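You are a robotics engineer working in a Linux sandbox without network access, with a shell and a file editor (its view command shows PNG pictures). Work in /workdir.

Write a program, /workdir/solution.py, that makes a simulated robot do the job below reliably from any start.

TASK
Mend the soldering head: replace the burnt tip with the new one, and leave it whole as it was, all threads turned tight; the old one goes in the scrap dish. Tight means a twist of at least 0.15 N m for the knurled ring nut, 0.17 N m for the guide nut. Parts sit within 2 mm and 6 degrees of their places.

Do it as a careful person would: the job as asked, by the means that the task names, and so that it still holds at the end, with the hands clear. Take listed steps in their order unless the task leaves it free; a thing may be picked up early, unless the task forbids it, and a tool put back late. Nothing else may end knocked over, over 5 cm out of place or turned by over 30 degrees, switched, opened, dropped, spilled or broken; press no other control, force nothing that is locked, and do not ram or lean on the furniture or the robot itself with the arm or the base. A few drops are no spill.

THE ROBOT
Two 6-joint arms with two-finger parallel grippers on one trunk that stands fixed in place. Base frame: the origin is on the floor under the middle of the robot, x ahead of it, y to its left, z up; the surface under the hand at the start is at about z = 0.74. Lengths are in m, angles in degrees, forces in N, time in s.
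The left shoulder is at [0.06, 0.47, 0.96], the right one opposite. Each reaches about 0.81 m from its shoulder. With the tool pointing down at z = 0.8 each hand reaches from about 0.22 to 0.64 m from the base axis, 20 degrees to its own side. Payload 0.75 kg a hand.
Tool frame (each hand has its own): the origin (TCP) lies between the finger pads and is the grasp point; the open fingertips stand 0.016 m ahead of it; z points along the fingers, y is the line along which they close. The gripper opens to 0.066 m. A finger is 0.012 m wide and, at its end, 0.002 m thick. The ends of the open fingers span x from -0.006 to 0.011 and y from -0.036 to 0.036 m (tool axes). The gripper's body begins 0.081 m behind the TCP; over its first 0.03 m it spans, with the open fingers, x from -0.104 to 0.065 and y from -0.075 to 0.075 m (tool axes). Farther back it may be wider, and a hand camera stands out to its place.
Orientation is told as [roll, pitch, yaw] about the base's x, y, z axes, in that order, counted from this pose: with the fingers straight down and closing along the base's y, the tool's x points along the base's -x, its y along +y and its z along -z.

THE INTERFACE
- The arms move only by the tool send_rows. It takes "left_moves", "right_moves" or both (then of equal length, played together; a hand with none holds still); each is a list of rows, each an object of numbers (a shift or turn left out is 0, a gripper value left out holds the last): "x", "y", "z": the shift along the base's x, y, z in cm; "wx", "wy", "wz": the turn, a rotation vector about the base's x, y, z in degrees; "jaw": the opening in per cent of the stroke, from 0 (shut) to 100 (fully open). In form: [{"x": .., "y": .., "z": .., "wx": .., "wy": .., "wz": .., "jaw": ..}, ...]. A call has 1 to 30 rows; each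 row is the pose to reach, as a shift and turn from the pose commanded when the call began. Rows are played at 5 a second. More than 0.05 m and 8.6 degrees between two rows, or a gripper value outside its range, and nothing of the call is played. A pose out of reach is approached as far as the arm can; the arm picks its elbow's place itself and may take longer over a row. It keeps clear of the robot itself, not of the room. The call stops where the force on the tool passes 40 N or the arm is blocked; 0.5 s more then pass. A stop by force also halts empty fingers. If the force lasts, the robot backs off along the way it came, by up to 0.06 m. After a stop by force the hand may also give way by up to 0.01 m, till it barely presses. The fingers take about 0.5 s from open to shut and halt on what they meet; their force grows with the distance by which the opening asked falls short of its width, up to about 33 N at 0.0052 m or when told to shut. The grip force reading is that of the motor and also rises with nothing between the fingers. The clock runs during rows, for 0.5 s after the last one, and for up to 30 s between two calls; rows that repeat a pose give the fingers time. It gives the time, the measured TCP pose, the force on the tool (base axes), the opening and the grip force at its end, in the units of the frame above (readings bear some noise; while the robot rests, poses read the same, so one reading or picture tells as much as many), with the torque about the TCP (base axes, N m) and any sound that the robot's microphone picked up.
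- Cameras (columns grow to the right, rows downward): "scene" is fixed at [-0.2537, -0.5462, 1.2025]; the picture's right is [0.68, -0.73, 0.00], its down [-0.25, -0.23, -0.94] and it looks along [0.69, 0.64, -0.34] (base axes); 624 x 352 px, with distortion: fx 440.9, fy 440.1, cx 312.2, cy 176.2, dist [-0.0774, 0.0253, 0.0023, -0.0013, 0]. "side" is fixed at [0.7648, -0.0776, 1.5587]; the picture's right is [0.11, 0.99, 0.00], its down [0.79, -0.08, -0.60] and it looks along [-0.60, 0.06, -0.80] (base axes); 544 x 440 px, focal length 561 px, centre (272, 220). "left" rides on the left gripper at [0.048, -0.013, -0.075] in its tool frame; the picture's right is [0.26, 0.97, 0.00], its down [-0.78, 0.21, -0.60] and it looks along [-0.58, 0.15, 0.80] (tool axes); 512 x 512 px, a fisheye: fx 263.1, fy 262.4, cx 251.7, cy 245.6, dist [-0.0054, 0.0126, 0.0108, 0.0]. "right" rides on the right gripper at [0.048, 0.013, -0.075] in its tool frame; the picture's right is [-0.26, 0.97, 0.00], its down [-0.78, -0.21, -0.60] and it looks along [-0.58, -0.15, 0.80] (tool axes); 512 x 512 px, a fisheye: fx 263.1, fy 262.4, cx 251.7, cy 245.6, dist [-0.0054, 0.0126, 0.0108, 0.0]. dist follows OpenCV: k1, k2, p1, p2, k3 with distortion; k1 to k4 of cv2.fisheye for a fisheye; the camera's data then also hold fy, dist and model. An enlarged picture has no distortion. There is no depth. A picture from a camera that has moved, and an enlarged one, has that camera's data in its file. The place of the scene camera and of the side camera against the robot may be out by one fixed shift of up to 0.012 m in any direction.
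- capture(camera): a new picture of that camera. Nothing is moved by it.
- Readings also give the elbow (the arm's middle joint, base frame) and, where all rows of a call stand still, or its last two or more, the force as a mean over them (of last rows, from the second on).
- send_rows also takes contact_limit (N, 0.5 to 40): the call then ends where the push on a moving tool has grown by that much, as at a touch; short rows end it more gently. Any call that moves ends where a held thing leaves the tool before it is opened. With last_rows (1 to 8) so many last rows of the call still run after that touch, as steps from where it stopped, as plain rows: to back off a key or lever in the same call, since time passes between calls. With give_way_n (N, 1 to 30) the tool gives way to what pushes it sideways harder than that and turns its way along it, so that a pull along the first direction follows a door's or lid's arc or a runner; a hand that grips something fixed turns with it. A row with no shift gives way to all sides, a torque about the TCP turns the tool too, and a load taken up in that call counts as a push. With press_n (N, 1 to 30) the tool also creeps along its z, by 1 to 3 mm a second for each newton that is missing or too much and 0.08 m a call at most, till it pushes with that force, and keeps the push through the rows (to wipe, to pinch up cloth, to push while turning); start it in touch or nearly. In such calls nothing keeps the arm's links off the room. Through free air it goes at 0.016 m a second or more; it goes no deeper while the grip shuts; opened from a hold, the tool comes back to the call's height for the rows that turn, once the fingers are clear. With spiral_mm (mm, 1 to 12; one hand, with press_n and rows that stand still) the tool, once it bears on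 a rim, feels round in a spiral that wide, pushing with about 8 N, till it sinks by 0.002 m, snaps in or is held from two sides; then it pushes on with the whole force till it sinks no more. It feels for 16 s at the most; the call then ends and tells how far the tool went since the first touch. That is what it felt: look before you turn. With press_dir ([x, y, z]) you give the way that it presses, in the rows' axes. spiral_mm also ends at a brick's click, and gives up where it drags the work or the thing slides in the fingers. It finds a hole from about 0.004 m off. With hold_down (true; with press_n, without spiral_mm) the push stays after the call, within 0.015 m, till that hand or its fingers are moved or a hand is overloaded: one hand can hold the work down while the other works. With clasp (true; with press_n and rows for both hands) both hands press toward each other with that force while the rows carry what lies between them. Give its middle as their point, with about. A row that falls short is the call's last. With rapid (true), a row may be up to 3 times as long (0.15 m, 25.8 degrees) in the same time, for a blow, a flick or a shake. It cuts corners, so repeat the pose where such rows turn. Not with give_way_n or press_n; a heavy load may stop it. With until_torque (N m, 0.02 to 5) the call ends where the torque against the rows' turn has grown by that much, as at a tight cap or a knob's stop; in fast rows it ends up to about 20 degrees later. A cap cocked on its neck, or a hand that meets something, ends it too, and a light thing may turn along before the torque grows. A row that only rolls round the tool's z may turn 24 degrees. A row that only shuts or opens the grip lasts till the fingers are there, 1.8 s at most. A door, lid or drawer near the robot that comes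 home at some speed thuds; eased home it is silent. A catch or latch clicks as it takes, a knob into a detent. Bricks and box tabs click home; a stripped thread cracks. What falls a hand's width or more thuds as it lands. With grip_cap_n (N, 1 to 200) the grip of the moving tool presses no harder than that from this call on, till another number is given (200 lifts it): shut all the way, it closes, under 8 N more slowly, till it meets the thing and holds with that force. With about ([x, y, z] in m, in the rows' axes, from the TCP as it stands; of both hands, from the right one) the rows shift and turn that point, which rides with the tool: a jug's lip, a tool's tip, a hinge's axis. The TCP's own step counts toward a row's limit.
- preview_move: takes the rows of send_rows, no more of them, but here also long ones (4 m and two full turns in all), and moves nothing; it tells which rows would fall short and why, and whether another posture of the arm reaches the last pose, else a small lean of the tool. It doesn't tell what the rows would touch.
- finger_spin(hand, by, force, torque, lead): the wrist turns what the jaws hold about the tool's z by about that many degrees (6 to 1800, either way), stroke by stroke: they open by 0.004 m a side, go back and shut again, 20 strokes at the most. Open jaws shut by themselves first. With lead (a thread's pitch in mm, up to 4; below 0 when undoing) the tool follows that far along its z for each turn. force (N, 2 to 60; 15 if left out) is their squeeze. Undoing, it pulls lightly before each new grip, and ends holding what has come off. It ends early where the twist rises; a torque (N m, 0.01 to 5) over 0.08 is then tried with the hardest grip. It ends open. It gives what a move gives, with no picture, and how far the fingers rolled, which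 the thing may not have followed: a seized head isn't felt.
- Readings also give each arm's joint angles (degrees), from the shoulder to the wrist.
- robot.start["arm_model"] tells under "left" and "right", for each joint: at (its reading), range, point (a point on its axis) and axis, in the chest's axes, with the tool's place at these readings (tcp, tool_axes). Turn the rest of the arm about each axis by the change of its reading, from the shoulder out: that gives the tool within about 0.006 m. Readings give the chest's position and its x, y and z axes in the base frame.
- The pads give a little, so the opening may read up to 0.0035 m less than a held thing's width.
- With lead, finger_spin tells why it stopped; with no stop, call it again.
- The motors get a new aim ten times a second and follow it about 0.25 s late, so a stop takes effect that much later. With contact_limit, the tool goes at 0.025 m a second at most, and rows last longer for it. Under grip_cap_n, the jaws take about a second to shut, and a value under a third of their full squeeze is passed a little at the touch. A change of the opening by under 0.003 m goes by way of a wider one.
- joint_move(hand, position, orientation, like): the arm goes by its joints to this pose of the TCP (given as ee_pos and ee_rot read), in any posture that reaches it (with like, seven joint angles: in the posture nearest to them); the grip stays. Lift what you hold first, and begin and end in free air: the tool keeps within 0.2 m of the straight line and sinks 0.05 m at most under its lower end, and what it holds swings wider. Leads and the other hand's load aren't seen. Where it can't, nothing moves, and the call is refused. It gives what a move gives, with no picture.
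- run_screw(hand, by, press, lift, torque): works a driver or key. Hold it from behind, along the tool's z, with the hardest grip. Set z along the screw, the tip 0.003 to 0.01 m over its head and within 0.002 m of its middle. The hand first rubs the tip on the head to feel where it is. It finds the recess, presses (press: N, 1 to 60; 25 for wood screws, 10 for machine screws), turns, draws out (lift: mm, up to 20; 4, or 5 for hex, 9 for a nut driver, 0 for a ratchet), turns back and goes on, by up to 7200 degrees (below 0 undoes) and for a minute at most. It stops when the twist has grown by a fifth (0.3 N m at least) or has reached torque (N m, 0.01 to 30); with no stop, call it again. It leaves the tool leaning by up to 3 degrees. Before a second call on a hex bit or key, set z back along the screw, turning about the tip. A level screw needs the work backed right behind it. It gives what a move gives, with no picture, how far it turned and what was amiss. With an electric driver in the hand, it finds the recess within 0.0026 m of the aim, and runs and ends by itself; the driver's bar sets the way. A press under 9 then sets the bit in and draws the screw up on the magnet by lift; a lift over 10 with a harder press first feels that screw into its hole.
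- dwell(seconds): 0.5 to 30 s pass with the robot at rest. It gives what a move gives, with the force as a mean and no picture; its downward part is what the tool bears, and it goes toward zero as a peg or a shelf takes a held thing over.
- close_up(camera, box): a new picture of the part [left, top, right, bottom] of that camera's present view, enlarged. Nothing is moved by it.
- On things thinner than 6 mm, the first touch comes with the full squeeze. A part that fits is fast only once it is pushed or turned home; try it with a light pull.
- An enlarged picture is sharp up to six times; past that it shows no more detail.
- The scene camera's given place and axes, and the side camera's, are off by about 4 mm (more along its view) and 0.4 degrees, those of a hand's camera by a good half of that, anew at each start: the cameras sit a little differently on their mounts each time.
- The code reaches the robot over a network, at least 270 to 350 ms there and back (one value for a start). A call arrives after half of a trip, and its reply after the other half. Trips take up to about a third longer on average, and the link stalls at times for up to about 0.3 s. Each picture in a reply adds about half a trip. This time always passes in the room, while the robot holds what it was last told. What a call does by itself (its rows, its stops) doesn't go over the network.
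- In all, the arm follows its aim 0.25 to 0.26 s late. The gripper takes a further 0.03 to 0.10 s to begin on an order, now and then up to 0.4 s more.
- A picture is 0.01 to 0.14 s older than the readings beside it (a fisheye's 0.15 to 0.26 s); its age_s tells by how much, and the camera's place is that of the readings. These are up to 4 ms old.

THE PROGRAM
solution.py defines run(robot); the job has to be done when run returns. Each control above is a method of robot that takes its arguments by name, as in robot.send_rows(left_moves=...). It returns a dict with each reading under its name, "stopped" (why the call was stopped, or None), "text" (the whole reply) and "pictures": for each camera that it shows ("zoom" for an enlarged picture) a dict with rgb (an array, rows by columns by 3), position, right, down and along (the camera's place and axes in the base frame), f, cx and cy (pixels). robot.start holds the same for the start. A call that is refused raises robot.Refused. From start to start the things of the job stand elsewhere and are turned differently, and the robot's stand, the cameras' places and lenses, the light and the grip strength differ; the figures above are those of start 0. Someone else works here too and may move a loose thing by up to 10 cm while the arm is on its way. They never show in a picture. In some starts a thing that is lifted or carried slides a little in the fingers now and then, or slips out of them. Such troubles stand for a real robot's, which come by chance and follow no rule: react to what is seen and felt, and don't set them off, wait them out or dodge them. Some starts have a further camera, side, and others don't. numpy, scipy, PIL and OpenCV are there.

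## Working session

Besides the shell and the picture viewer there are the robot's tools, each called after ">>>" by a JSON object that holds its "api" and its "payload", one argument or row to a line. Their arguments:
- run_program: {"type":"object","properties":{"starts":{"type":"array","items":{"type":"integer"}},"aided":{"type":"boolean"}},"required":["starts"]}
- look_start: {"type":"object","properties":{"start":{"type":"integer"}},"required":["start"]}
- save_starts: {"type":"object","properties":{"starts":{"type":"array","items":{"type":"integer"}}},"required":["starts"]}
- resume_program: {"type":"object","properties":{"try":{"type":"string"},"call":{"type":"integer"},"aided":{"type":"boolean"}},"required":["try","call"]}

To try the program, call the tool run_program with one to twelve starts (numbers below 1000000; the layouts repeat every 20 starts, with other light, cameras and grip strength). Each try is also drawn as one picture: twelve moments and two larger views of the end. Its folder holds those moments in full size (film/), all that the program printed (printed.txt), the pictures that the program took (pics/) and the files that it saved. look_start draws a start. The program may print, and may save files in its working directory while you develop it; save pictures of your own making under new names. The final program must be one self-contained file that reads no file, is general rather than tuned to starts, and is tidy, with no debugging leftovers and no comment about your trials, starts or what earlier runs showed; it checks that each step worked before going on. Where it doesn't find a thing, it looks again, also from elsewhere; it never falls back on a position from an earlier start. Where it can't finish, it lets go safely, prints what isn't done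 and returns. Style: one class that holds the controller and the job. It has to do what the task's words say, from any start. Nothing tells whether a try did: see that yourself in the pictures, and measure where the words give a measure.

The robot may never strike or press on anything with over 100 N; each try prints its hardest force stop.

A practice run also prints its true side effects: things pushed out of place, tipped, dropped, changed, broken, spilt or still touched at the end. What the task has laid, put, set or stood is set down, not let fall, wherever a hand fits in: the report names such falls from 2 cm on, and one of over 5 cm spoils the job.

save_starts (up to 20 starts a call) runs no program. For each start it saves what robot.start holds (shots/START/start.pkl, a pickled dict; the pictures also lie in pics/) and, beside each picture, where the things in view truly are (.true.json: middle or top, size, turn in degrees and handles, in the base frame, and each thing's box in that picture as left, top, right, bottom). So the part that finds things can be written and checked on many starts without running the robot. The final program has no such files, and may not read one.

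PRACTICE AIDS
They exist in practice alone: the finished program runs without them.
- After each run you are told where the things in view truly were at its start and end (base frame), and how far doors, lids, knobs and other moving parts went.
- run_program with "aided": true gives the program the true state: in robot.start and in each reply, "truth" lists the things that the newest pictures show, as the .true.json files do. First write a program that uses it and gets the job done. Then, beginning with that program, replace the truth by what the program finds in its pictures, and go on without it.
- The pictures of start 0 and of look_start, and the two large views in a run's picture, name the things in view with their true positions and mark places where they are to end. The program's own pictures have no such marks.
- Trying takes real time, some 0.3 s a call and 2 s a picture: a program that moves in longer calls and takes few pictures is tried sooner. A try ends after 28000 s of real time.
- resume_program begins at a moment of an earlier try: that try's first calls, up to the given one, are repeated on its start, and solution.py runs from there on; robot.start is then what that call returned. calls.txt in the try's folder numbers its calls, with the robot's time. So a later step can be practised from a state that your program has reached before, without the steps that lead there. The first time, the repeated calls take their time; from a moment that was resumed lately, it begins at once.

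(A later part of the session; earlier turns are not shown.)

```bash
cd /workdir; cat src/ctrl.py
```

```text
# ---------------------------------------------------------------- the controller and the job

class Trouble(Exception):
    """A step that could not be done; `missing` is a thing that has to be found before the next try."""

    def __init__(self, text, missing=None):
        super().__init__(text)
        self.missing = missing


class SolderingHeadRepair:
    """Keeps a tree of frames (arms, cameras, things) whose places a Kalman filter takes from pictures."""

    def __init__(self, robot):
        self.robot = robot
        self.frames, self.doubt = [], np.zeros((0, 0))
        self.arms = [self.new_arm(name) for name in ("left", "right")]
        self.board = self.new_frame("board", None, np.eye(4), np.zeros(6), BOARD, (0, 0, 750), large=True)
        self.stand = self.new_frame("stand", self.board, np.eye(4), (1, 1, 0, 0, 0, 1), STAND, (0, -10, 790), True)
        self.dish = self.new_frame("scrap dish", self.board, np.eye(4), np.zeros(6), DISH, 10 * EZ)

        self.guide_nut = self.new_part("guide nut", GUIDE_NUT, STUD + 858 * EZ, height=14, width=23.2, opening=32,
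                                       hold=(0, 0, 13), ledges=(6,), thread=6.0, pitch=1.0, stroke=70,
                                       stances=(-90, 90), shelf=(-60, 145), falls=((90, 12.5), (44, 4.8), (180, 14)))
        self.guide = self.new_part("wire guide", GUIDE, STUD + 848 * EZ, height=34, width=17.3, opening=32,
                                   hold=(0, 25.5, 11), ledges=(22, 8), headings=(-90, 90), oblong=26, shelf=(0, 150),
                                   falls=((90, 9), (-90, 9)), shifts=((0, -15.5, -2.5),))
        self.ring_nut = self.new_part("ring nut", RING_NUT, 825 * EZ, height=16, width=23.8, opening=34,
                                      hold=(0, 0, 10.5), ledges=(62.5, 29.5), thread=4.5, pitch=0.75, stroke=180,
                                      stances=range(-180, 180, 30), shelf=(-58, 194), falls=((90, 13), (180, 16.5)),
                                      grey=True)
        self.sleeve = self.new_part("sleeve", SLEEVE, 834 * EZ, height=36, width=11.2, opening=26, squeeze=11,
                                    hold=(0, 0, 31), ledges=(67, 52), shelf=(-58, 194), falls=((94, 13),), grey=True)
        self.old_tip, self.new_tip = (
            self.new_part(name, TIP, 832 * EZ, height=60, width=7.5, opening=17, hold=(0, 0, 36), ledges=(25.4,),
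                          shelf=SPARE_SHELVES[0], falls=((92, 6.1),), shifts=((0, 0, 0), (0, 0, -14)))
            for name in ("burnt tip", "new tip"))
        self.assume(self.new_tip, self.board, NEW_TIP_SEAT, (0.6, 0.6, 0.1, 0.5, 0.5, 0))
        self.parts = [self.guide_nut, self.guide, self.ring_nut, self.sleeve, self.old_tip, self.new_tip]
        self.sense(robot.start)

    # ------------------------------------------------------------ frames and their doubt

    def new_frame(self, name, parent, place, spread, solids=(), middle=(0, 0, 0), large=False):
        frame = Record(name=name, parent=parent, place=place, solids=solids, middle=np.array(middle, float),
                       large=large, grey=False, chain=None, slot=slice(len(self.doubt), len(self.doubt) + 6))
        self.doubt = block_diag(self.doubt, np.diag(np.square(spread, dtype=float)))
        self.frames.append(frame)
        return frame

    def new_arm(self, name):
        start = self.robot.start
        chain = chain_of(start["arm_model"][name], np.array(start["chest position"]) * 1000)
        root = self.new_frame(f"{name} shoulder", None, np.eye(4), (3, 3, 3, 0, 0, 0))
        arm = self.new_frame(name, root, None, SLIP, middle=(3, 0, 0))
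        mount = inverse(chain.tool) @ view_of(start["pictures"][name]).told
        camera = self.new_frame(f"{name} camera", arm, mount, (2, 2, 2, 0.2, 0.2, 0.2))
        vars(arm).update(chain=chain, camera=camera, told_mount=mount, slip=np.zeros(6), seen_at=chain.at,
                         aim=chain.at, aim_known=False, lags=LAGS.copy(), load=None, parked=False,
                         undoing=-np.sign(chain.axes[5] @ chain.tool[:3, 2]) * ROLL)
        return arm

    def new_part(self, name, solids, home, height, hold, **traits):
        """A part of the head.

        hold: the point that goes between the pads; width, opening: finger gaps on it and round it;
        ledges: heights over its seat at which it may catch going on; shelf: where it waits on the pad;
        headings, oblong: those at which a part that is not round is held, and how much wider it is crosswise;
        falls, shifts: the ways in which it rests when it has fallen over, and how far from `hold` it is then taken;
        thread, pitch: of a nut; stroke, stances: the free turn of the hand, and headings of its middle.
        """
        part = self.new_frame(name, self.stand, pose(home), (0.2, 0.2, 0.1, 0, 0, 0), solids, height / 2 * EZ)
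        vars(part).update(headings=None, oblong=0, thread=0.0, shifts=((0, 0, 0),), squeeze=HARDEST_GRIP)
        vars(part).update(traits, home=pose(home), hold=np.array(hold, float), height=height)
        return part

    def where(self, frame):
        """Believed pose of a frame in the base frame; an arm's frame is that of its tool."""
        own = forward(frame.chain, frame.joints + frame.slip) if frame.chain else frame.place
        return own if frame.parent is None else self.where(frame.parent) @ own

    def slopes(self, frame):
        """How a frame shifts and turns (base axes) with each value that the filter estimates."""
        if frame is None:
            return np.zeros((6, len(self.doubt)))
        slopes = self.slopes(frame.parent)
        if frame.chain:
            tool, own = forward(frame.chain, frame.joints + frame.slip, True)
            slopes[:, frame.slot] = adjoint(pose(tool[:3, 3])) @ own
        else:
            slopes[:, frame.slot] = adjoint(self.where(frame) @ pose(frame.middle))
        return slopes

    def slopes_between(self, frame, other):
        """The same against another frame, in the first one's axes and about its middle."""
        return adjoint(inverse(self.where(frame) @ pose(frame.middle))) @ (self.slopes(frame) - self.slopes(other))

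    def revise(self, change):
        for frame in self.frames:
            step = change[frame.slot]
            if frame.chain:
                frame.slip = frame.slip + step
            else:
                frame.place = frame.place @ about(frame.middle, step[3:], step[:3])

    def loosen(self, frame, spread, axes=None):
        """Admits that a frame may have moved by that much, in its own axes or in those of a base pose."""
        into = np.eye(6) if axes is None else adjoint(inverse(self.where(frame) @ pose(frame.middle)) @ axes)
        self.doubt[frame.slot, frame.slot] += into @ np.diag(np.square(spread)) @ into.T

    def assume(self, frame, parent, place, spread):
        """Puts a frame at a place of another one, in whose axes the spread is told; what was believed is forgotten."""
        frame.parent, frame.place = parent, place
        self.doubt[frame.slot], self.doubt[:, frame.slot] = 0, 0
        self.loosen(frame, spread, self.where(frame) @ pose(frame.middle, place[:3, :3].T))

    def attach(self, frame, parent):
        """Lets a frame, where it is, ride on another one."""
        change = np.eye(len(self.doubt))
        change[frame.slot] = self.slopes_between(frame, parent)
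        self.doubt = change @ self.doubt @ change.T
        frame.parent, frame.place = parent, inverse(self.where(parent)) @ self.where(frame)

    def spin(self, part, place):
        """Redraws the frame of a round part, turned about its axis so that it has this base pose."""
        turn = inverse(self.where(part)) @ place
        change = np.eye(len(self.doubt))
        change[part.slot, part.slot] = adjoint(inverse(turn))
        self.doubt = change @ self.doubt @ change.T
        part.place = part.place @ turn

    # ------------------------------------------------------------ readings and moves

    def sense(self, reply):
        for arm in self.arms:
            read = lambda key: np.array(reply[f"{arm.name}_{key}"], float)
            axes = Rotation.from_euler("xyz", read("ee_rot"), degrees=True).as_matrix() @ pointing(0)
            arm.joints = solve(arm.chain, pose(read("ee_pos") * 1000, axes), read("joint angles")[arm.chain.moving])[0]
            arm.gap, arm.force, arm.torque = read("finger_gap") * 1000, read("contact_force"), read("wrist_torque")
            arm.solids = fingers(arm.gap)
        return reply

    def hand(self, arm, joints):
        """True pose of the tool at these joint readings."""
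        return arm.parent.place @ forward(arm.chain, joints + arm.slip)

    def joints_for(self, arm, goal, near=None):
        """Joint readings at which the tool truly is at `goal`, else None; without `near`, wrist unflipped."""
        start = PARKED if near is None else near + arm.slip
        joints, miss = solve(arm.chain, inverse(arm.parent.place) @ goal, start)
        joints = joints - arm.slip
        low, high = arm.chain.range.T + [[2], [-2]]
        if near is None:
            joints[5], low[3:], high[3:] = wrap(joints[5]), (-80, 12, -165), (80, 120, 165)
        return joints if miss < 0.05 and ((low < joints) & (joints < high)).all() else None

    def wrist_from_shoulder(self, arm, goal):
        return apply(goal, WRIST) - apply(arm.parent.place, arm.chain.points[1])

    def leant(self, arm, goal):
        """The tool pose, leaning outward as far as the arm needs to reach it."""
        for _ in range(60):
            reach = self.wrist_from_shoulder(arm, goal)
            if np.linalg.norm(reach) < LONGEST_REACH:
                break
            goal = about(apply(goal, 8 * EZ), unit(np.cross(goal[:3, 2], reach))) @ goal
        return goal

    def swing_to(self, arm, joints):
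        """Free-air move by the joints; it also makes the commanded pose known."""
        goal = forward(arm.chain, joints)
        angles = Rotation.from_matrix(goal[:3, :3] @ pointing(0)).as_euler("xyz", degrees=True)
        like = np.zeros(7)
        like[arm.chain.moving] = joints
        self.sense(self.robot.joint_move(hand=arm.name, position=(goal[:3, 3] / 1000).tolist(),
                                         orientation=angles.tolist(), like=like.tolist()))
        arm.aim, arm.aim_known = joints.copy(), True

    def regain_aim(self, arm):
        if not arm.aim_known:
            self.swing_to(arm, arm.joints + arm.lags.mean(0))

    def send(self, arm, aims, gaps=None, **options):
        """Plays commanded joint angles, and finger gaps, as rows; returns why they stopped early."""
        legs = zip([arm.aim, *aims], aims, gaps or [None] * len(aims))
        steps = [(step, gap) for start, end, gap in legs for step in row_steps(arm.chain, start, end)]
        for first in range(0, len(steps), 30):
            origin, rows = forward(arm.chain, arm.aim), []
            for aim, gap in steps[first:first + 30]:
                way = difference(origin, forward(arm.chain, aim)) * [0.1, 0.1, 0.1, 1, 1, 1]
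                rows.append(dict(zip(("x", "y", "z", "wx", "wy", "wz"), way.tolist())))
                if gap is not None:
                    rows[-1]["jaw"] = 100 * gap / STROKE
            reply = self.sense(self.robot.send_rows(**{f"{arm.name}_moves": rows}, **options))
            stop = reply["stopped"] or ("held short of its goal" if "out of reach" in reply["text"] else None)
            arm.aim = aim
            if stop or "press_n" in options:
                arm.aim, arm.aim_known = arm.joints + np.clip(0, *arm.lags), False
            if arm.load and (arm.gap < arm.load.width - 4 or "left the tool" in (stop or "")):
                self.lose(arm)
            if stop:
                return stop
        return None

    def follow(self, arm, path, gap=None, free=True):
        """Leads the joints along a path, taking up each one's friction lag where it sets off."""
        at, lag, aims = arm.joints, arm.aim - arm.joints, []
        way = np.zeros(6, int)
        for joints in path:
            way = np.where(np.abs(joints - at) > STILL, np.sign(joints - at), way).astype(int)
            at = np.where(np.abs(joints - at) > STILL, joints, at)
            aims.append((at, way))
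        sets_off = np.array([next((way[k] for _, way in aims if way[k]), 0) for k in range(6)])
        lag_for = lambda way: np.where(way == 0, lag, np.where(way > 0, arm.lags[1], arm.lags[0]))
        aims = [arm.joints + lag_for(sets_off)] + [at + lag_for(np.where(way, way, sets_off)) for at, way in aims]
        before, farthest = arm.joints, aims[-1]
        aims += [farthest, at + arm.lags.mean(0)]
        stop = self.send(arm, aims, [gap] * len(aims))
        if stop:
            raise Trouble(f"the {arm.name} arm was {stop}")
        for k in np.flatnonzero(np.abs(at - before) > 2 * STILL) if free and arm.aim_known else ():
            side = int(way[k] > 0)
            learnt = arm.lags[side, k] + LEARNING[k] * (farthest[k] - arm.joints[k] - arm.lags[side, k])
            arm.lags[side, k] = np.clip(learnt, LAGS[side, k] - LAG_PLAY[k], LAGS[side, k] + LAG_PLAY[k])

    def glide(self, arm, goal, speed=100.0, gap=None, free=True):
        """Moves the tool on a straight line, leaning it where the arm would fall short."""
        start = self.where(arm)
        way = difference(start, goal)
        path = [arm.joints]
        for share in eased(max(7 * np.linalg.norm(way[:3]) / speed, np.linalg.norm(way[3:]) / 5)):
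            path.append(self.joints_for(arm, self.leant(arm, between(start, goal, share)), path[-1]))
            if path[-1] is None:
                raise Trouble(f"the {arm.name} hand cannot reach {np.round(goal[:3, 3])}")
        self.follow(arm, path[1:], gap, free)

    def sweep(self, arm, goal):
        """Moves through free air to a tool pose, with each joint turning evenly."""
        start, joints = arm.joints, self.joints_for(arm, self.leant(arm, goal))
        if joints is None:
            raise Trouble(f"the {arm.name} arm has no posture for {np.round(goal[:3, 3])}")
        way = difference(self.where(arm), self.hand(arm, joints))
        count = max(np.linalg.norm(way[:3]) / 27, np.linalg.norm(way[3:]) / 5, np.abs(joints - start).max() / 7)
        self.follow(arm, [start + share * (joints - start) for share in eased(count)])

    def miss(self, arm, goal, point):
        """Shift that `point` of the tool still has to make, and the turn, to be at `goal`."""
        now = self.where(arm)
        return np.r_[apply(goal, point) - apply(now, point), difference(now, goal)[3:]]

    def nudge(self, arm, goal, point):
        """Brings a point of the tool over its goal with the wrist alone, whose steps are finest."""
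        miss = self.miss(arm, goal, point)
        slopes = np.array([self.miss(arm, self.hand(arm, arm.joints + step), point) for step in np.eye(6)[3:]]).T
        weights = np.array([1, 1, 0.05, 0.3, 0.3, 0.3])
        step = np.linalg.lstsq(slopes * weights[:, None], miss * weights, rcond=None)[0]
        step = np.r_[0, 0, 0, step * (np.abs(step) > STILL[3:] / 2)]
        lag = np.where(step > 0, arm.lags[1], arm.lags[0])
        self.send(arm, [np.where(step != 0, arm.joints + step + lag, arm.aim)])

    def settle(self, arm, goal, across, point=(0, 0, 10), height=1.6):
        """Corrects till a point of the tool is that near its goal, asking less with each try."""
        for patience in np.linspace(1, 1.6, 12):
            miss = self.miss(arm, goal, point) / patience
            if np.linalg.norm(miss[:2]) > max(2.2, across) or abs(miss[2]) > height or np.linalg.norm(miss[3:]) > 1:
                self.glide(arm, goal, 30)
            elif np.linalg.norm(miss[:2]) > across:
                self.nudge(arm, goal, point)
            else:
                return
        miss = self.miss(arm, goal, point)
        if np.linalg.norm(miss[:2]) > across + 3 or abs(miss[2]) > height + 4 or np.linalg.norm(miss[3:]) > 4:
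            arm.aim, arm.aim_known = arm.joints, False
            raise Trouble(f"the {arm.name} hand does not get to its place")

    def set_gap(self, arm, gap, squeeze=HARDEST_GRIP):
        self.send(arm, [arm.aim] * 2, [gap] * 2, grip_cap_n=squeeze)

    # ------------------------------------------------------------ seeing

    def picture(self, arm):
        return self.noted(arm, self.robot.capture(camera=arm.name)["pictures"][arm.name])

    def enlarged(self, whole, point, size):
        """Close-up of `size` mm around a point, from the camera that took the whole picture."""
        spot = apply(inverse(self.where(whole.arm.camera)), point)
        half = np.clip(whole.focal[0] * math.atan2(size / 2, np.linalg.norm(spot)), 43, 130)
        u, v = np.clip(project(whole, spot), half, whole.size - half)
        window = [int(u - half), int(v - half), int(u + half), int(v + half)]
        return self.noted(whole.arm, self.robot.close_up(camera=whole.arm.name, box=window)["pictures"]["zoom"])

    def noted(self, arm, picture):
        """View of a hand camera; the farther the arm has moved, the less its calibration is trusted."""
        view = view_of(picture)
        view.arm = arm
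        arm.joints = solve(arm.chain, view.told @ inverse(arm.told_mount), arm.joints)[0]
        moved = 0.03 + min(np.linalg.norm((arm.joints - arm.seen_at) * [1, 1, 1, 0.5, 0.5, 0.2]) / 30, 1.0)
        arm.seen_at = arm.joints
        self.loosen(arm, SLIP_DRIFT * math.sqrt(moved))
        self.loosen(arm.parent, ROOT_DRIFT * math.sqrt(moved))
        return view

    def in_the_way(self, view, *bodies):
        """Poses in camera axes and solids of all that may hide these bodies."""
        back = inverse(self.where(view.arm.camera))
        things = [(thing, thing.solids) for thing in (self.board, self.stand, self.dish, *self.parts)]
        things += [(arm, fingers(arm.gap, -70)) for arm in self.arms]
        return [(back @ self.where(thing), solids) for thing, solids in things if thing not in bodies]

    def observe(self, view, body, near=None, proof=0.0):
        """Fits a body's outline to a view and, if it agrees, revises all frames by it.

        `near` is its pose in camera axes, where a search has told that already.
        `proof` asks for more than the least agreement, the more so the fewer points of the outline are seen.
        """
        camera = view.arm.camera
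        expect = lambda: inverse(self.where(camera)) @ self.where(body)
        slopes = self.slopes_between(body, camera)
        sight = apply(inverse(expect()), np.zeros(3)) - body.middle
        depth, turn = (0.001, 0.04) if body.large else (0.005, 0.3)
        floor = block_diag(0.06 ** 2 * np.eye(3) + np.outer(sight, sight) * depth ** 2, np.eye(3) * turn ** 2)
        doubt = slopes @ self.doubt @ slopes.T + floor
        others = self.in_the_way(view, body)
        if near is None:
            fit = track(view, expect(), doubt, body, others)
        else:
            fit = fit_pose(view, near, expect(), doubt, body, others)
        miss = offset(expect(), fit.place, body.middle)
        fit.surprise = math.sqrt(miss @ np.linalg.solve(doubt, miss))
        view.fit = fit
        least = FAINT if body.grey and not proof else AGREEMENT
        if fit.points < 20 or fit.agreement < least + proof / math.sqrt(fit.points) or fit.surprise > 7:
            return False
        gain = self.doubt @ slopes.T @ np.linalg.inv(doubt)
        self.revise(gain @ miss)
        left = offset(expect(), fit.place, body.middle) - (miss - slopes @ gain @ miss)
        self.revise(gain @ left)
        self.doubt = self.doubt - gain @ (doubt - fit.doubt) @ gain.T
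        return True

    def look(self, arm):
        """Takes a picture, and from it the hand's place against as much of the kit as is in view."""
        view = self.picture(arm)
        for widening in (1, 3):
            shown = {body.name: (self.observe(view, body), view.fit.points) for body in (self.stand, self.board)}
            if not any(points > 180 and not seen for seen, points in shown.values()):
                return view
            if not shown["board"][0]:
                self.loosen(arm, widening * 5 * SLIP_DRIFT)
            self.loosen(self.stand, widening * np.array([2, 2, 0, 0, 0, 1.5]))
        if not any(seen for seen, _ in shown.values()):
            raise Trouble(f"the {arm.name} camera does not see the kit", self.board)
        return view

    def inspect(self, whole, part, proof=0.0):
        """Takes a part's place from a close-up; tells whether it was seen."""
        middle, size = apply(self.where(part), part.middle), 90 if part.headings else max(50, 1.6 * part.height)
        return self.observe(self.enlarged(whole, middle, size), part, proof=proof)
```

```bash
cd /workdir; sed -n 1,360p src/job.py
```

```text
    # ------------------------------------------------------------ finding things

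    def find_kit(self, view, first):
        """Searches the table in front of the robot for the board with the stand on it."""
        back = inverse(self.where(view.arm.camera))
        kit = Record(solids=BOARD + STAND, middle=self.board.middle)
        places = [pose(at, heading * EZ) for at in lattice((300, 400, 500), range(-100, 301, 100))
                  for heading in range(-8, 9, 4)]
        fits = search(view, back, places, 100, 6, (6.0, 6, 6, 3, 3, 2), kit,
                      [(back @ self.where(view.arm), fingers(view.arm.gap, -70))])
        if not fits or fits[0].agreement < 0.48 or fits[0].points < 300:
            return False
        if first:
            found = inverse(back) @ fits[0].place
            level = pose(apply(found, kit.middle) * [1, 1, 0], heading_of(found) * EZ)
            self.assume(self.board, None, level, (30, 30, 2, 0, 0, 6))
        return self.observe(view, self.stand, fits[0].place) and self.observe(view, self.board)

    def find_dish(self, view):
        """Finds the dish by its colour, then by its outline."""
        board = self.where(self.board)
        patch = red_patch(view, inverse(self.where(view.arm.camera)) @ board, np.array([0, -150, BOARD_TOP + 14]))
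        if patch is None or not (88 < patch.sides[0] < 125 and 62 < patch.sides[1] < 95):
            return False
        on_board = clearance(patch.place[None, :3, 3] - 18 * EZ, BOARD[:1])[0] < 15
        level = raised(patch.place, (BOARD_TOP if on_board else TABLE_TOP) - patch.place[2, 3])
        self.assume(self.dish, self.board, level, (5, 5, 0.3, 0.3, 0.3, 4))
        self.observe(view, self.dish)
        return True

    def not_red_in_dish(self, view, *sought):
        """The points of the dish's mouth that are in sight and yet do not look red."""
        mouth = apply(inverse(self.where(view.arm.camera)) @ self.where(self.dish), DISH_MOUTH)
        seen = in_sight(view, mouth, self.in_the_way(view, self.dish, *sought))
        return DISH_MOUTH[seen[~looks_red(view, project(view, mouth[seen]))]]

    def find_in_dish(self, view, tip):
        """Looks into the dish, from right over it, for a patch of a tip's size."""
        eye = apply(inverse(self.where(self.dish)), self.where(view.arm.camera)[:3, 3])
        patch = self.not_red_in_dish(view, tip) if np.linalg.norm(eye[:2]) < 130 and self.find_dish(view) else ()
        if not 0.035 < len(patch) / len(DISH_MOUTH) < 0.16:
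            return False
        lying = resting(patch.mean(0), 4, 0, tip.falls[0]) @ pose(-tip.middle)
        self.expect(tip, self.board, self.dish.place @ lying, (5, 5, 1, 1, 1, 45))
        return True

    def floor_under(self, spot):
        """Height of what a small thing would rest on at this spot of the board's frame."""
        column = lattice([spot[0]], [spot[1]], np.arange(TABLE_TOP, 762.1, 0.2))
        floors = (np.eye(4), BOARD), (self.stand.place, STAND[:1]), (self.dish.place, DISH[:1])
        inside = [clearance(apply(inverse(place), column), solids) < 0.05 for place, solids in floors]
        return column[np.any(inside, axis=0), 2].max(initial=TABLE_TOP)

    def with_rider(self, part):
        """A part, and the ring nut if that rides on it."""
        return [each for each in self.parts if part in (each, each.parent)]

    def expect(self, part, parent, place, spread):
        """Takes a part to be at a place; a ring nut that rides on it has sunk onto the floor or its thread."""
        self.assume(part, parent, place, spread)
        for nut in self.parts:
            if nut.parent is part:
                on_thread = inverse(part.home) @ raised(nut.home, nut.thread)
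                self.assume(nut, part, on_thread if parent is self.stand else np.eye(4), (0.3, 0.3, 0.5, 0.5, 0.5, 0))

    def find_seated(self, whole, part):
        """Looks for a part at the places where it can be caught: upright or, on the stud's end, askew."""
        last = float(np.clip(self.risen(part), 0, part.thread)) if part.parent is self.stand else part.thread
        lifts = dict.fromkeys((last, part.thread, part.thread / 2, 0, *part.ledges[1:]))
        seats = [(self.stand, raised(part.home, lift), 3) for lift in lifts]
        if part is self.guide_nut:
            seats.append((self.stand, raised(part.home, part.thread + 1), 16))
        if part is self.new_tip:
            seats.append((self.board, NEW_TIP_SEAT, 3))
        if part is self.old_tip:
            seats.append((self.sleeve.parent, self.sleeve.place, 3))
        for parent, place, tilt in seats:
            across = 0.4 + tilt / 10
            self.expect(part, parent, place, (across, across, 1.5, tilt, tilt, 6 if part.headings else 0))
            if self.inspect(whole, part, CERTAIN if parent is self.stand else PLAIN):
                return True
        return False

    def find_fallen(self, whole, part, around):
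        """Searches a square of the floor, around a spot of the board's frame, for a part at rest."""
        tiles = around + lattice(range(-45, 46, 30), range(-45, 46, 30))
        tiles = tiles[(TABLE_FRONT < tiles[:, 0]) & (tiles[:, 0] < LEAFLET_FRONT)]
        if not len(tiles):
            return False
        view = self.enlarged(whole, apply(self.where(self.board), around), 230)
        back, bodies = inverse(self.where(view.arm.camera)) @ self.where(self.board), self.with_rider(part)
        others = self.in_the_way(view, *bodies)
        overlook(view, others)
        places = []
        for spot in tiles:
            floor = self.floor_under(spot)
            places += [resting(spot, floor, heading, rest) for rest in (UPRIGHT, *part.falls)
                       for heading in (range(0, 360, 9) if rest[0] % 180 or part.headings else (0,))]
        body = Record(solids=[solid for each in bodies for solid in each.solids], middle=part.middle)
        for fit in search(view, back, places, 30, 2, (2, 2, 1.5, 1.5, 1.5, 4), body, others)[:3]:
            place = inverse(back) @ fit.place
            axis = apply(raised(place, 2), np.linspace(4, part.height - 4, 5)[:, None] * EZ)
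            free = self.room_for(part, axis, (self.board, self.stand, self.dish, *self.parts)) > 3
            if fit.agreement > 0.4 and free and axis[:, 0].mean() < LEAFLET_FRONT:
                self.expect(part, self.board, place, (1.5, 1.5, 2, 3, 3, 2))
                if self.inspect(whole, part, CERTAIN):
                    return True
        return False

    def find_part(self, whole, part):
        """Searches a view for a part, from under the hand outward."""
        under = apply(inverse(self.where(self.board)), self.where(whole.arm)[:3, 3]) * [1, 1, 0] + BOARD_TOP * EZ
        squares = sorted(lattice((-120, 0, 120), (-120, 0, 120)), key=np.linalg.norm)
        return (part is self.old_tip and self.find_in_dish(whole, part) or self.find_seated(whole, part)
                or any(self.find_fallen(whole, part, under + shift) for shift in squares))

    def look_around(self, point, found):
        """Takes a hand to a point, and to places about it, till `found(arm)` is true."""
        for shift in ((0, 0, 0), (-30, -140, 0), (-30, 140, 0), (-110, 0, 0), (70, -70, 0), (70, 70, 0), (0, -260, 0)):
            choices = []
            for arm in [arm for arm in self.arms if arm.load] or self.arms:
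                outward = bearing(point + shift - arm.chain.points[0])
                goal = self.leant(arm, self.overhead(arm, pose(point + shift, pointing(outward))))
                strain = self.strain(arm, goal)
                if strain < math.inf and lean_of(goal) < 30 and self.joints_for(arm, goal) is not None:
                    choices.append((strain + 0.5 * arm.parked, arm, goal))
            if choices:
                _, arm, goal = min(choices, key=lambda choice: choice[0])
                self.travel(arm, goal)
                if not arm.load:
                    self.set_gap(arm, STROKE)
                if found(arm):
                    return True
        return False

    def find_again(self, thing):
        """Looks for the kit, the dish or a part, beginning over the place where it was last known to be."""
        def found(arm):
            if thing is self.board:
                return self.find_kit(self.picture(arm), True)
            return self.find_dish(self.look(arm)) if thing is self.dish else self.find_part(self.look(arm), thing)

        parent, place = thing.parent, thing.place
        if not self.look_around(apply(self.where(thing), thing.middle) + 260 * thing.large * EZ, found):
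            self.assume(thing, parent, place, (3, 3, 3, 3, 3, 3))
            raise Trouble(f"the {thing.name} was not found", thing)

    def survey(self):
        """Calibrates the hand cameras by the fingers, and finds the kit and the dish."""
        views = []
        for arm in self.arms:
            view = self.noted(arm, self.robot.start["pictures"][arm.name])
            self.observe(self.enlarged(view, apply(self.where(arm), (5, 0, 5)), 98), arm)
            if self.find_kit(view, not views):
                views.insert(0, view)
        if not views:
            self.board.place = pose((380, 20, 0))
            self.find_again(self.board)
        if not any(self.find_dish(view) for view in views):
            self.dish.place = pose((0, -210, TABLE_TOP))
            self.find_again(self.dish)

    # ------------------------------------------------------------ choosing arms, grips and places

    def strain(self, arm, goal, lift=0.0, spare=0.0):
        """How awkward a tool pose is for an arm; infinite if it, or a lift from it, leaves no reach to spare."""
        if lean_of(goal) > 66 or abs(goal[2, 1]) > 0.56 or apply(goal, WRIST)[0] < TRUNK_FRONT:
            return math.inf
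        reach = self.wrist_from_shoulder(arm, goal)
        stretch = max(np.linalg.norm(reach), np.linalg.norm(reach + lift * EZ))
        if stretch > LONGEST_REACH - spare:
            return math.inf
        roll = wrap(heading_of(goal) + 180 - bearing(reach))
        return (roll / 120) ** 2 + lean_of(goal) / 6 + 10 * abs(goal[2, 1]) + max(stretch - 540, 0) / 100

    def gaps_for(self, part, grip):
        """Finger gaps on a part and round it, for a tool pose in its frame."""
        return np.array([part.width, part.opening]) + part.oblong * (abs(grip[1, 1]) > 0.7)

    def crowding(self, goal, part, gap):
        """How short of room the open hand is, handling a part at this tool pose: 0 is roomy, 1 just fits."""
        things = [(self.where(thing), thing.solids) for thing in (self.board, self.stand, self.dish, *self.parts)
                  if thing not in self.with_rider(part)] + [(self.where(self.board), SURROUNDINGS)]
        worst = 0.0
        for points, beside, below, leeway in ((GRIPPER_BODY, 12, 6, 5), (finger_points(gap), 3, 0, 2.4)):
            points = apply(raised(goal, beside - below), points)
            least = min(clearance(apply(inverse(place), points), solids).min() for place, solids in things)
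            worst = max(worst, (beside - least) / leeway)
        return worst

    def off_floor(self, goal, width):
        """A tool pose, raised if need be so that the fingertips, shut on a part, stay just off the floor."""
        tips = apply(inverse(self.where(self.board)) @ goal, finger_points(width + 2))
        return raised(goal, max(self.floor_under(tips[tips[:, 2].argmin()]) + 0.5 - tips[:, 2].min(), 0))

    def easiest(self, arm, part, grip, places, lift):
        """Least cost, and the place among several that has it, of handling a part with this arm and grip."""
        spare, fits = (0, 1.4) if arm.load else (4, 1.0)
        strains, best = [self.strain(arm, place @ grip, lift, spare) for place in places], (math.inf, None)
        width, opening = self.gaps_for(part, grip)
        for index in np.argsort(strains):
            if strains[index] >= best[0]:
                break
            goal = self.off_floor(places[index] @ grip, width)
            crowding = self.crowding(goal, part, opening) if goal[2, 3] < (places[index] @ grip)[2, 3] + 9 else math.inf
            cost = strains[index] + 12 * crowding
            if crowding < fits and cost < best[0] and self.joints_for(arm, goal) is not None:
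                best = cost, places[index]
        return best

    def grip_on(self, part, heading, lean=0.0, shift=(0, 0, 0)):
        """Tool pose in a part's frame; a nut is held on the axis of the wrist's roll."""
        return pose(part.hold + shift, pointing(heading, lean)) @ pose((0 if part.thread else -3, 0, -8))

    def takes(self, part, place):
        """The ways to take a part that rests at a base pose."""
        if tilt_of(place) < 25:
            grips = [self.grip_on(part, heading, lean) for heading in part.headings or (0,) for lean in LEANS]
        else:
            grips = [self.grip_on(part, heading, lean, shift) for heading in ((0, 180) if part.headings else (0,))
                     for lean in range(-180, 180, 6) for shift in part.shifts]
        starts = [place] if part.headings else spun(place)
        ways = [(arm, grip, *self.easiest(arm, part, grip, starts, part.ledges[0] + 8))
                for arm in self.arms for grip in grips]
        return [Record(arm=arm, grip=grip, cost=cost, start=start)
                for arm, grip, cost, start in ways if cost < math.inf]

    def best_take(self, part, takes, site):
        """The best of the ways to take a part with which it can also be put at a site, else None."""
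        spots, best = [self.where(site.frame) @ place for place in site.places], (math.inf, None)
        for take in sorted(takes, key=lambda take: take.cost):
            if take.cost < best[0]:
                cost = take.cost + self.easiest(take.arm, part, take.grip, spots, site.entry + 8)[0]
                best = (cost, take) if cost < best[0] else best
        return best[1]

    def plan_turning(self, nut, way):
        """Arm, and its tool pose in the stand's frame, from which a nut's strokes begin (way 1 undoes)."""
        stand, choices = self.where(self.stand), []
        for arm in self.arms:
            for stance in nut.stances:
                goal = self.leant(arm, stand @ nut.home @ self.grip_on(nut, stance))
                choices.append((self.strain(arm, goal), arm, goal))
        for _, arm, goal in sorted(choices, key=lambda choice: choice[0]):
            joints = self.joints_for(arm, goal)
            if joints is not None and abs(joints[5]) + nut.stroke / 2 < 168 and lean_of(goal) < 10:
                return arm, inverse(stand) @ goal @ pose(turn=way * nut.stroke / 2 * EZ)
        raise Trouble(f"no arm can turn the {nut.name}")

    def room_for(self, part, points, things):
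        """Distance from points of the board's frame to the nearest of some things, a part itself aside."""
        points = apply(self.where(self.board), points)
        return min(clearance(apply(inverse(self.where(thing)), points), thing.solids).min()
                   for thing in things if thing not in self.with_rider(part))

    def room_aside(self, part, place):
        """How far the axis of a part, at a place of the board's frame, is from the loose things."""
        axis = apply(place, lattice((0,), (0, part.hold[1]), np.linspace(5, part.height, 4)))
        return self.room_for(part, axis, (self.stand, self.dish, *self.parts))

    def shelves(self, part, rest=UPRIGHT, heading=0):
        """Sites on the board, a part's own first, that are free for it to be set down at."""
        sites = []
        for spot in dict.fromkeys((part.shelf, *SPARE_SHELVES)):
            place = resting(spot, self.floor_under(spot), heading, rest)
            if rest is UPRIGHT:
                places = [place] if part.headings else spun(place)
            else:
                places = spun(place @ pose(-part.middle), (0, 180))
            if self.room_aside(part, places[0]) > 18:
                sites.append(Record(frame=self.board, places=places, ledges=(), across=2.0, play=5,
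                                    entry=9 * (len(self.with_rider(part)) - 1)))
        return sites

    def stopovers(self, part, wanted):
        """Where a part can wait for a new grip, upright or lying, so that it can be brought on from there."""
        rest = UPRIGHT if part.headings else part.falls[0]
        turned = [site for heading in (180, 135, 225, 90, 270, 45, 315) for site in self.shelves(part, rest, heading)]
        for site in self.shelves(part) + turned:
            takes = self.takes(part, self.where(self.board) @ site.places[0])
            if any(self.best_take(part, takes, onward) for onward in wanted):
                yield site

    # ------------------------------------------------------------ getting there

    def overhead(self, arm, goal):
        """Tool pose over `goal` at which the hand and its load pass over the kit."""
        points = np.r_[finger_points(arm.gap), GRIPPER_BODY]
        if arm.load:
            points = np.r_[points, apply(arm.load.place, lattice((-12, 12), (-12, 12), (-9, arm.load.height)))]
        return raised(goal, max(OVERHEAD - apply(goal, points)[:, 2].min(), 0))

    def rise(self, arm):
        self.regain_aim(arm)
        above = self.overhead(arm, self.where(arm))
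        if above[2, 3] > self.where(arm)[2, 3] + 6:
            self.glide(arm, above, 130)

    def park(self, arm):
        if not arm.parked:
            self.rise(arm)
            self.swing_to(arm, PARKED)
            arm.parked = True

    def travel(self, arm, goal):
        """Takes the hand, above everything, to the place over `goal`; the other arm makes way."""
        for other in self.arms:
            if other is not arm:
                self.park(other)
        arm.parked = False
        self.rise(arm)
        self.sweep(arm, self.overhead(arm, goal))

    def reach_round(self, arm, part, goal):
        """Brings the open fingers round a part; `goal()` tells the tool pose as it is known by now."""
        hover, opening = part.height - part.hold[2] + 17, self.gaps_for(part, inverse(self.where(part)) @ goal())[1]
        self.travel(arm, goal())
        self.look(arm)
        self.glide(arm, raised(goal(), hover), 130, max(opening, 25))
        if not self.inspect(self.look(arm), part):
            raise Trouble(f"the {part.name} is not where it was", part)
        self.settle(arm, self.leant(arm, raised(goal(), hover - 3)), 1.5, height=5)
        self.glide(arm, goal(), 40, opening)
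        self.settle(arm, goal(), 0.6)

    # ------------------------------------------------------------ carrying

    def lose(self, arm):
        part, arm.load = arm.load, None
        self.attach(part, self.board)
        raise Trouble(f"the {part.name} left the fingers", part)

    def take(self, part, arm, grip):
        """Grips a part and draws it off its seat; a nut that still holds is unscrewed further."""
        width, opening = self.gaps_for(part, grip)
        self.reach_round(arm, part, lambda: self.off_floor(self.where(part) @ grip, width))
        self.set_gap(arm, 0, part.squeeze)
        if abs(arm.gap - width) > 2:
            self.set_gap(arm, opening)
            raise Trouble(f"the fingers did not close on the {part.name}", part)
        seat, place = part.parent, part.place
        self.attach(part, arm)
        self.loosen(part, (0.4, 0.4, 0.4, 1, 1.5, 1), self.where(arm) @ pose(8 * EZ))
        arm.load, start = part, self.where(arm)
        part.as_taken, part.needs_regrip = part.place, False
        if self.ring_nut.parent is part:
            self.assume(self.ring_nut, part, inverse(part.home) @ self.ring_nut.home, (0.2, 0.2, 0.2, 1.5, 1.5, 0))
        self.glide(arm, raised(start, 22), 35)
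        if arm.force[2] < -6.3:
            self.glide(arm, start, 30, free=False)
            self.let_go(arm, seat)
            self.expect(part, seat, place, (0.5, 0.5, 0.5, 1, 1, 0))
            for nut in self.with_rider(part):
                if nut.thread and seat is self.stand:
                    self.unscrew(nut)
            raise Trouble(f"the {part.name} was stuck")
        if part.ledges[0] > 14:
            self.glide(arm, raised(start, part.ledges[0] + 8), 60)
```

```bash
cd /workdir; sed -n 360,706p src/job.py
```

```text
    def let_go(self, arm, support):
        part, arm.load = arm.load, None
        opening = self.gaps_for(part, inverse(part.place))[1]
        self.attach(part, support)
        self.set_gap(arm, opening)

    def turned(self, part, before):
        """Whether a held part now sits askew to an earlier pose in the fingers."""
        return np.linalg.norm(swing(before[:3, 2], part.place[:3, 2])) > 8

    def see_load(self, arm, whole):
        """Sees how the load has slid or turned in the fingers; false if it ought to show and is not made out."""
        part, before, doubt = arm.load, arm.load.place, self.doubt.copy()
        place = inverse(arm.camera.place) @ part.place
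        if len(outline(whole, place, part.solids, self.in_the_way(whole, part)).points) < 26:
            return True
        for spread, proof in zip(PLAY_IN_FINGERS, (CERTAIN, PLAIN, 0)):
            self.loosen(part, spread, self.where(arm) @ pose(8 * EZ))
            if self.inspect(whole, part, proof):
                part.needs_regrip = self.turned(part, part.as_taken)
                if self.turned(part, before):
                    raise Trouble(f"the {part.name} has turned in the fingers")
                return True
        self.doubt, part.needs_regrip = doubt, True
        return False

    def look_at(self, arm, site):
        """Looks at the kit and the load, and makes sure of the dish if that is the site."""
        view = self.look(arm)
        if not self.see_load(arm, view) and site.frame is self.stand:
            raise Trouble(f"the {arm.load.name} is not seen in the fingers")
        if site.frame is self.dish:
            self.loosen(self.dish, (2, 2, 0.5, 1, 1, 2))
            outlined = self.observe(view, self.dish)
            if len(self.not_red_in_dish(view)) > (0.2 if outlined else 0.065) * len(DISH_MOUTH):
                raise Trouble("the scrap dish is not where it was", self.dish)

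    def line_up(self, arm, goal, site):
        """Holds the load at `goal()`, by pictures of both the load and the site."""
        part = arm.load
        for _ in range(3):
            self.look_at(arm, site)
            far = self.miss(arm, goal(), part.place[:3, 3])
            self.settle(arm, goal(), site.across, part.place[:3, 3])
            if np.linalg.norm(far[:2]) < 5 and np.linalg.norm(far[3:]) < 3:
                return

    def slide_on(self, arm, goal, site):
        """Lowers the load past its ledges; tells whether it got down.

        Where it catches, it is slid back over the middle, still pressing, and then feels round in a spiral.
        """
        foot = arm.load.place[:3, 3]
        height = lambda: -self.miss(arm, goal(0), foot)[2]
        for ledge in site.ledges:
            if height() > ledge - 2.5:
                self.glide(arm, goal(max(ledge - 7, -1.5)), 25, free=False)
            if height() > ledge - 2.5:
                centred = self.joints_for(arm, goal(height()), arm.joints)
                self.send(arm, [] if centred is None else [arm.aim + centred - arm.joints])
            if height() > ledge - 2.5:
                self.send(arm, [arm.aim] * 3, press_n=4, spiral_mm=3, press_dir=[0, 0, -1])
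                self.regain_aim(arm)
                self.loosen(self.stand, (0.5, 0.5, 0, 0, 0, 0.3))
            if height() > ledge - 2.5 or np.linalg.norm(self.miss(arm, goal(0), foot)[:2]) > 5:
                return False
        for depth in (1.5, 2.5):
            if height() > 0.8:
                self.glide(arm, goal(-depth), 35, free=False)
        return height() < site.play

    def put(self, arm, site, spot):
        """Sets the load down at a spot of a site."""
        part = arm.load
        goal = lambda lift: raised(self.where(site.frame) @ spot, lift) @ inverse(part.place)
        self.travel(arm, goal(site.entry + 10))
        self.look_at(arm, site)
        self.glide(arm, goal(site.entry + 10), 130)
        self.line_up(arm, lambda: goal(site.entry + 4), site)
        if not self.slide_on(arm, goal, site):
            self.glide(arm, raised(self.where(arm), 35), 40)
            raise Trouble(f"the {part.name} does not go on")
        self.let_go(arm, self.stand if site.frame is self.stand else self.board)
        self.glide(arm, raised(self.where(arm), 35), 60)

    def see_resting(self, arm, part):
        """Makes sure that a part which was set down on a floor has come to rest there."""
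        foot, floor = part.place[:3, 3], self.floor_under(apply(part.place, part.middle))
        if tilt_of(part.place) < 15:
            place = resting(foot, floor, heading_of(part.place), UPRIGHT)
            self.expect(part, self.board, place, (1.5, 1.5, 0.5, 0.5, 0.5, 1.5 if part.headings else 0))
        else:
            place = resting(foot, floor, bearing(part.place[:3, 2]), part.falls[0])
            self.expect(part, self.board, place, (4, 4, 1, 1.5, 1.5, 8))
        whole = self.look(arm)
        for each in self.with_rider(part)[::-1]:
            if not self.inspect(whole, each):
                raise Trouble(f"the {each.name} is not seen where it was set down", each)

    def carry(self, part, wanted):
        """Brings a part to the first site that it can reach, if need be by stopovers; tells the arm."""
        for _ in range(4):
            sites = itertools.chain(wanted, self.stopovers(part, wanted))
            if part.parent not in self.arms:
                takes = self.takes(part, self.where(part))
                take = takes and next(filter(None, (self.best_take(part, takes, site) for site in sites)), None)
                if not take:
                    raise Trouble(f"no arm can take the {part.name}")
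                self.spin(part, take.start)
                self.take(part, take.arm, take.grip)
            arm = part.parent
            for index, site in enumerate(itertools.chain(wanted, self.stopovers(part, wanted))):
                spots = [self.where(site.frame) @ place for place in site.places]
                spot = self.easiest(arm, part, inverse(part.place), spots, site.entry + 4)[1]
                if spot is not None:
                    break
            else:
                raise Trouble(f"the {part.name} cannot be put down as it is held")
            self.put(arm, site, inverse(self.where(site.frame)) @ spot)
            if site.frame is not self.stand:
                self.see_resting(arm, part)
            if index < len(wanted):
                return arm
        raise Trouble(f"no grip on the {part.name} serves")

    def stands_aside(self, part):
        return part.parent is self.board and tilt_of(part.place) < 10 and self.room_aside(part, part.place) > 12

    def shelve(self, part):
        """Stands a part on the board, out of the way."""
        if not self.stands_aside(part):
            self.carry(part, self.shelves(part))

    def bare_tip(self):
        """Takes the sleeve off; should the tip come along inside, it is bared where the two were set down."""
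        self.shelve(self.sleeve)
        tip, arm = self.old_tip, next(arm for arm in self.arms if not arm.parked)
        parent, place = tip.parent, tip.place
        self.assume(tip, self.board, self.sleeve.place, (0.4, 0.4, 1, 1, 1, 0))
        if self.inspect(self.look(arm), tip, PLAIN):
            raise Trouble("the burnt tip came along in the sleeve")
        self.assume(tip, parent, place, (0.2, 0.2, 0.1, 0, 0, 0) if parent is self.stand else (2, 2, 0.3, 0.5, 0.5, 0))

    def in_dish(self, part):
        middle = apply(inverse(self.where(self.dish)) @ self.where(part), part.middle)
        return part.parent is self.board and (np.abs(middle) < (47, 32, 25)).all()

    def scrap(self, part):
        """Lays a tip in the dish, leaning far over with its foot on the floor."""
        self.shelve(self.sleeve)
        sites = []
        for tilt, askew in ((60, 45), (45, 60), (45, 90), (30, 90)):
            lying = pose((-22, 0, 2 + 6.1 * math.sin(math.radians(tilt))), tilt * EY)
            places = [pose(turn=turn * EZ) @ lying @ pose(turn=side * EZ) for side in (0, 180) for end in (0, 180)
                      for turn in range(end - askew, end + askew + 1, 15)]
            sites.append(Record(frame=self.dish, places=places, ledges=(), across=3.0, entry=16, play=9))
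        if not self.in_dish(part):
            self.carry(part, sites)
        if not self.in_dish(part):
            raise Trouble(f"the {part.name} is not in the dish")

    def seated(self, part):
        return part.parent is self.stand and self.risen(part) < part.thread + 2.5 and tilt_of(part.place) < 9

    def fit(self, part):
        """Puts a part on the head; a nut is left at the start of its thread."""
        place = raised(part.home, part.thread)
        if part.parent in self.arms and part.needs_regrip:
            self.shelve(part)
        if not self.seated(part):
            site = Record(frame=self.stand, places=[place] if part.headings else spun(place), ledges=part.ledges,
                          across=1.0 if part is self.sleeve else 0.45, entry=part.ledges[0], play=2.5)
            arm = self.carry(part, [site])
            self.expect(part, self.stand, place, (0.3, 0.3, 2.0, 0.7, 0.7, 0.5 if part.headings else 0))
            self.loosen(self.stand, (0.5, 0.5, 0, 0, 0, 0.3))
            if not (self.inspect(self.look(arm), part) and self.seated(part)):
                raise Trouble(f"the {part.name} does not sit on the head", part)
        self.expect(part, self.stand, place, (0.2, 0.2, 0.3, 0.3, 0.3, 0))
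        if self.ring_nut.parent is part:
            self.attach(self.ring_nut, self.stand)

    # ------------------------------------------------------------ threads

    def risen(self, part):
        """Height of a part on the head over its seat."""
        return part.place[2, 3] - part.home[2, 3]

    def spin_nut(self, arm, nut, way, strokes):
        """Strokes that each grip, roll, let go and roll back; the nut is expected to follow its thread."""
        start, end = arm.aim, arm.aim + way * nut.stroke * arm.undoing
        together = 30 // (4 + 2 * math.ceil(nut.stroke / 23.5))
        for done in range(0, strokes, together):
            count = min(together, strokes - done)
            stop = self.send(arm, [start, end, end, end, start, start] * count, ([0] * 3 + [nut.opening] * 3) * count)
            if stop:
                raise Trouble(f"turning the {nut.name} was {stop}")

    def follow_nut(self, arm, nut, stance, turn):
        """After a turn (degrees, undoing): sees how high the nut is, and centres the hand on it again."""
        height = np.clip(self.risen(nut) + turn / 360 * nut.pitch, 0, nut.thread)
        nut.place = raised(nut.place, height - self.risen(nut))
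        self.loosen(nut, (0.05, 0.05, 0.1 + abs(turn) / 720, 0, 0, 0))
        self.loosen(self.stand, (1, 1, 0, 0, 0, 0.7))
        if not self.inspect(self.look(arm), nut) and height > nut.thread - 1.5:
            raise Trouble(f"the {nut.name} is not on its thread", nut)
        self.settle(arm, self.where(self.stand) @ stance, 0.7, height=1.8)

    def unscrew(self, nut):
        """Turns a nut till it rests loose on the start of its thread, at the last with a look after each stroke."""
        if nut.parent is self.sleeve:
            self.attach(nut, self.stand)
        if not self.seated(nut):
            return
        arm, stance = self.plan_turning(nut, 1)
        self.reach_round(arm, nut, lambda: self.where(self.stand) @ stance)
        start = arm.aim
        self.send(arm, [start + angle * arm.undoing for angle in (0, 2, 6, 12, 20, 30, 40, 40, 40, 0, 0)],
                  [0] * 8 + [nut.opening] * 3)
        turned, strokes = 40, math.ceil(400 / nut.stroke)
        needed = 360 * max(nut.thread - self.risen(nut), 0) / nut.pitch + 150
        while turned < needed or self.risen(nut) < nut.thread - 1:
            if turned > needed + 1800:
                raise Trouble(f"the {nut.name} does not come off")
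            count = min(max(int((needed - 170 - turned) / nut.stroke), 1), strokes)
            self.spin_nut(arm, nut, 1, count)
            self.follow_nut(arm, nut, stance, count * nut.stroke)
            turned += count * nut.stroke
        self.assume(nut, self.stand, raised(nut.home, nut.thread), (0.2, 0.2, 0.3, 0, 0, 0))
        if nut is self.ring_nut:
            self.attach(nut, self.sleeve)

    def twist(self, arm):
        """Torque that resists tightening."""
        return -arm.torque @ self.where(arm)[:3, 2]

    def feel_stroke(self, arm, nut):
        """One tightening stroke that stops at a rise of the twist; tells whether there was one."""
        start = arm.aim
        self.set_gap(arm, 0)
        angles = np.linspace(0, nut.stroke, nut.stroke // 12 + 1)[1:]
        stop = self.send(arm, [start - angle * arm.undoing for angle in angles], until_torque=SNUG)
        felt, back = stop is not None or self.twist(arm) > SNUG + 0.04, arm.aim + (start - arm.aim) * ROLL
        self.send(arm, [arm.aim, back, back], [nut.opening] * 3)
        self.regain_aim(arm)
        return felt

    def draw_tight(self, arm, nut):
        """Small steps till the twist stays at TIGHT; tells whether it got there."""
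        start, twists = arm.aim, [0.0]
        self.set_gap(arm, 0)
        tight = False
        while not tight and len(twists) < 16:
            self.send(arm, [arm.aim - 4 * arm.undoing] * 2)
            twists.append(self.twist(arm))
            tight = np.mean(sorted(twists)[-2:]) > TIGHT
        self.send(arm, [arm.aim, start, start], [nut.opening] * 3)
        return tight

    def screw_tight(self, nut):
        """Runs a nut down its thread and draws it tight."""
        if not self.seated(nut):
            self.fit(nut)
        arm, stance = self.plan_turning(nut, -1)
        self.reach_round(arm, nut, lambda: self.where(self.stand) @ stance)
        free_run = 360 * (min(self.risen(nut), nut.thread) / nut.pitch - 0.8)
        turned, strokes = 0, math.ceil(400 / nut.stroke)
        while turned < 4300:
            count = min(strokes, int((free_run - turned) / nut.stroke))
            felt = False
            if turned and count > 0:
                self.spin_nut(arm, nut, -1, count)
            else:
                count = 0
                while not felt and count < (strokes if turned else 1):
                    felt, count = self.feel_stroke(arm, nut), count + 1
            turned += count * nut.stroke
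            if turned > nut.stroke or felt:
                self.follow_nut(arm, nut, stance, -count * nut.stroke)
            if felt and self.risen(nut) < 1.5 and self.draw_tight(arm, nut):
                self.assume(nut, self.stand, nut.home, (0.2, 0.2, 0.1, 0, 0, 0))
                self.loosen(self.stand, (1, 1, 0, 0, 0, 1))
                return
        raise Trouble(f"the {nut.name} does not get tight")

    # ------------------------------------------------------------ the job

    def steps(self):
        return [
            ("find the kit", self.survey),
            ("unscrew the guide nut", lambda: self.unscrew(self.guide_nut)),
            ("take off the guide nut", lambda: self.shelve(self.guide_nut)),
            ("take off the wire guide", lambda: self.shelve(self.guide)),
            ("unscrew the ring nut", lambda: self.unscrew(self.ring_nut)),
            ("take off the sleeve and the ring nut", self.bare_tip),
            ("scrap the burnt tip", lambda: self.scrap(self.old_tip)),
            ("fit the new tip", lambda: self.fit(self.new_tip)),
            ("fit the sleeve and the ring nut", lambda: self.fit(self.sleeve)),
            ("tighten the ring nut", lambda: self.screw_tight(self.ring_nut)),
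            ("fit the wire guide", lambda: self.fit(self.guide)),
            ("fit the guide nut", lambda: self.fit(self.guide_nut)),
            ("tighten the guide nut", lambda: self.screw_tight(self.guide_nut)),
        ]

    def attempt(self, name, step):
        """Tries a step several times, first finding again whatever went missing."""
        missing, searches = None, 0
        for _ in range(9):
            try:
                if missing:
                    searches += 1
                    self.find_again(missing)
                missing, searches = None, 0
                step()
                return True
            except (Trouble, self.robot.Refused, np.linalg.LinAlgError) as trouble:
                print(f"{name}: {trouble}")
                missing = getattr(trouble, "missing", None) or missing
                if searches > 2:
                    break
        return False

    def withdraw(self):
        """Sets down whatever is still held, and takes both hands away from the work."""
        for arm in self.arms:
            if arm.load and not self.attempt(f"set down the {arm.load.name}", lambda part=arm.load: self.shelve(part)):
                self.attempt("lower the hand", lambda: self.lower_load(arm))
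        for arm in self.arms:
            self.attempt("take the hand away", lambda: self.park(arm))

    def lower_load(self, arm):
        """Lets go of a load as soon as it touches whatever is under it."""
        if arm.load:
            self.regain_aim(arm)
            rows = [{"z": -1.0 * step} for step in range(1, 26)]
            self.sense(self.robot.send_rows(**{f"{arm.name}_moves": rows}, contact_limit=8))
            arm.aim, arm.aim_known = arm.joints, False
            self.let_go(arm, self.board)

    def run(self):
        undone = []
        for name, step in self.steps():
            tip_astray = undone == ["scrap the burnt tip"] and self.old_tip.parent is self.board
            if (undone and not tip_astray) or not self.attempt(name, step):
                undone.append(name)
        self.withdraw()
        print("Not done: " + "; ".join(undone) if undone else "The head is whole again with its new tip.")
```

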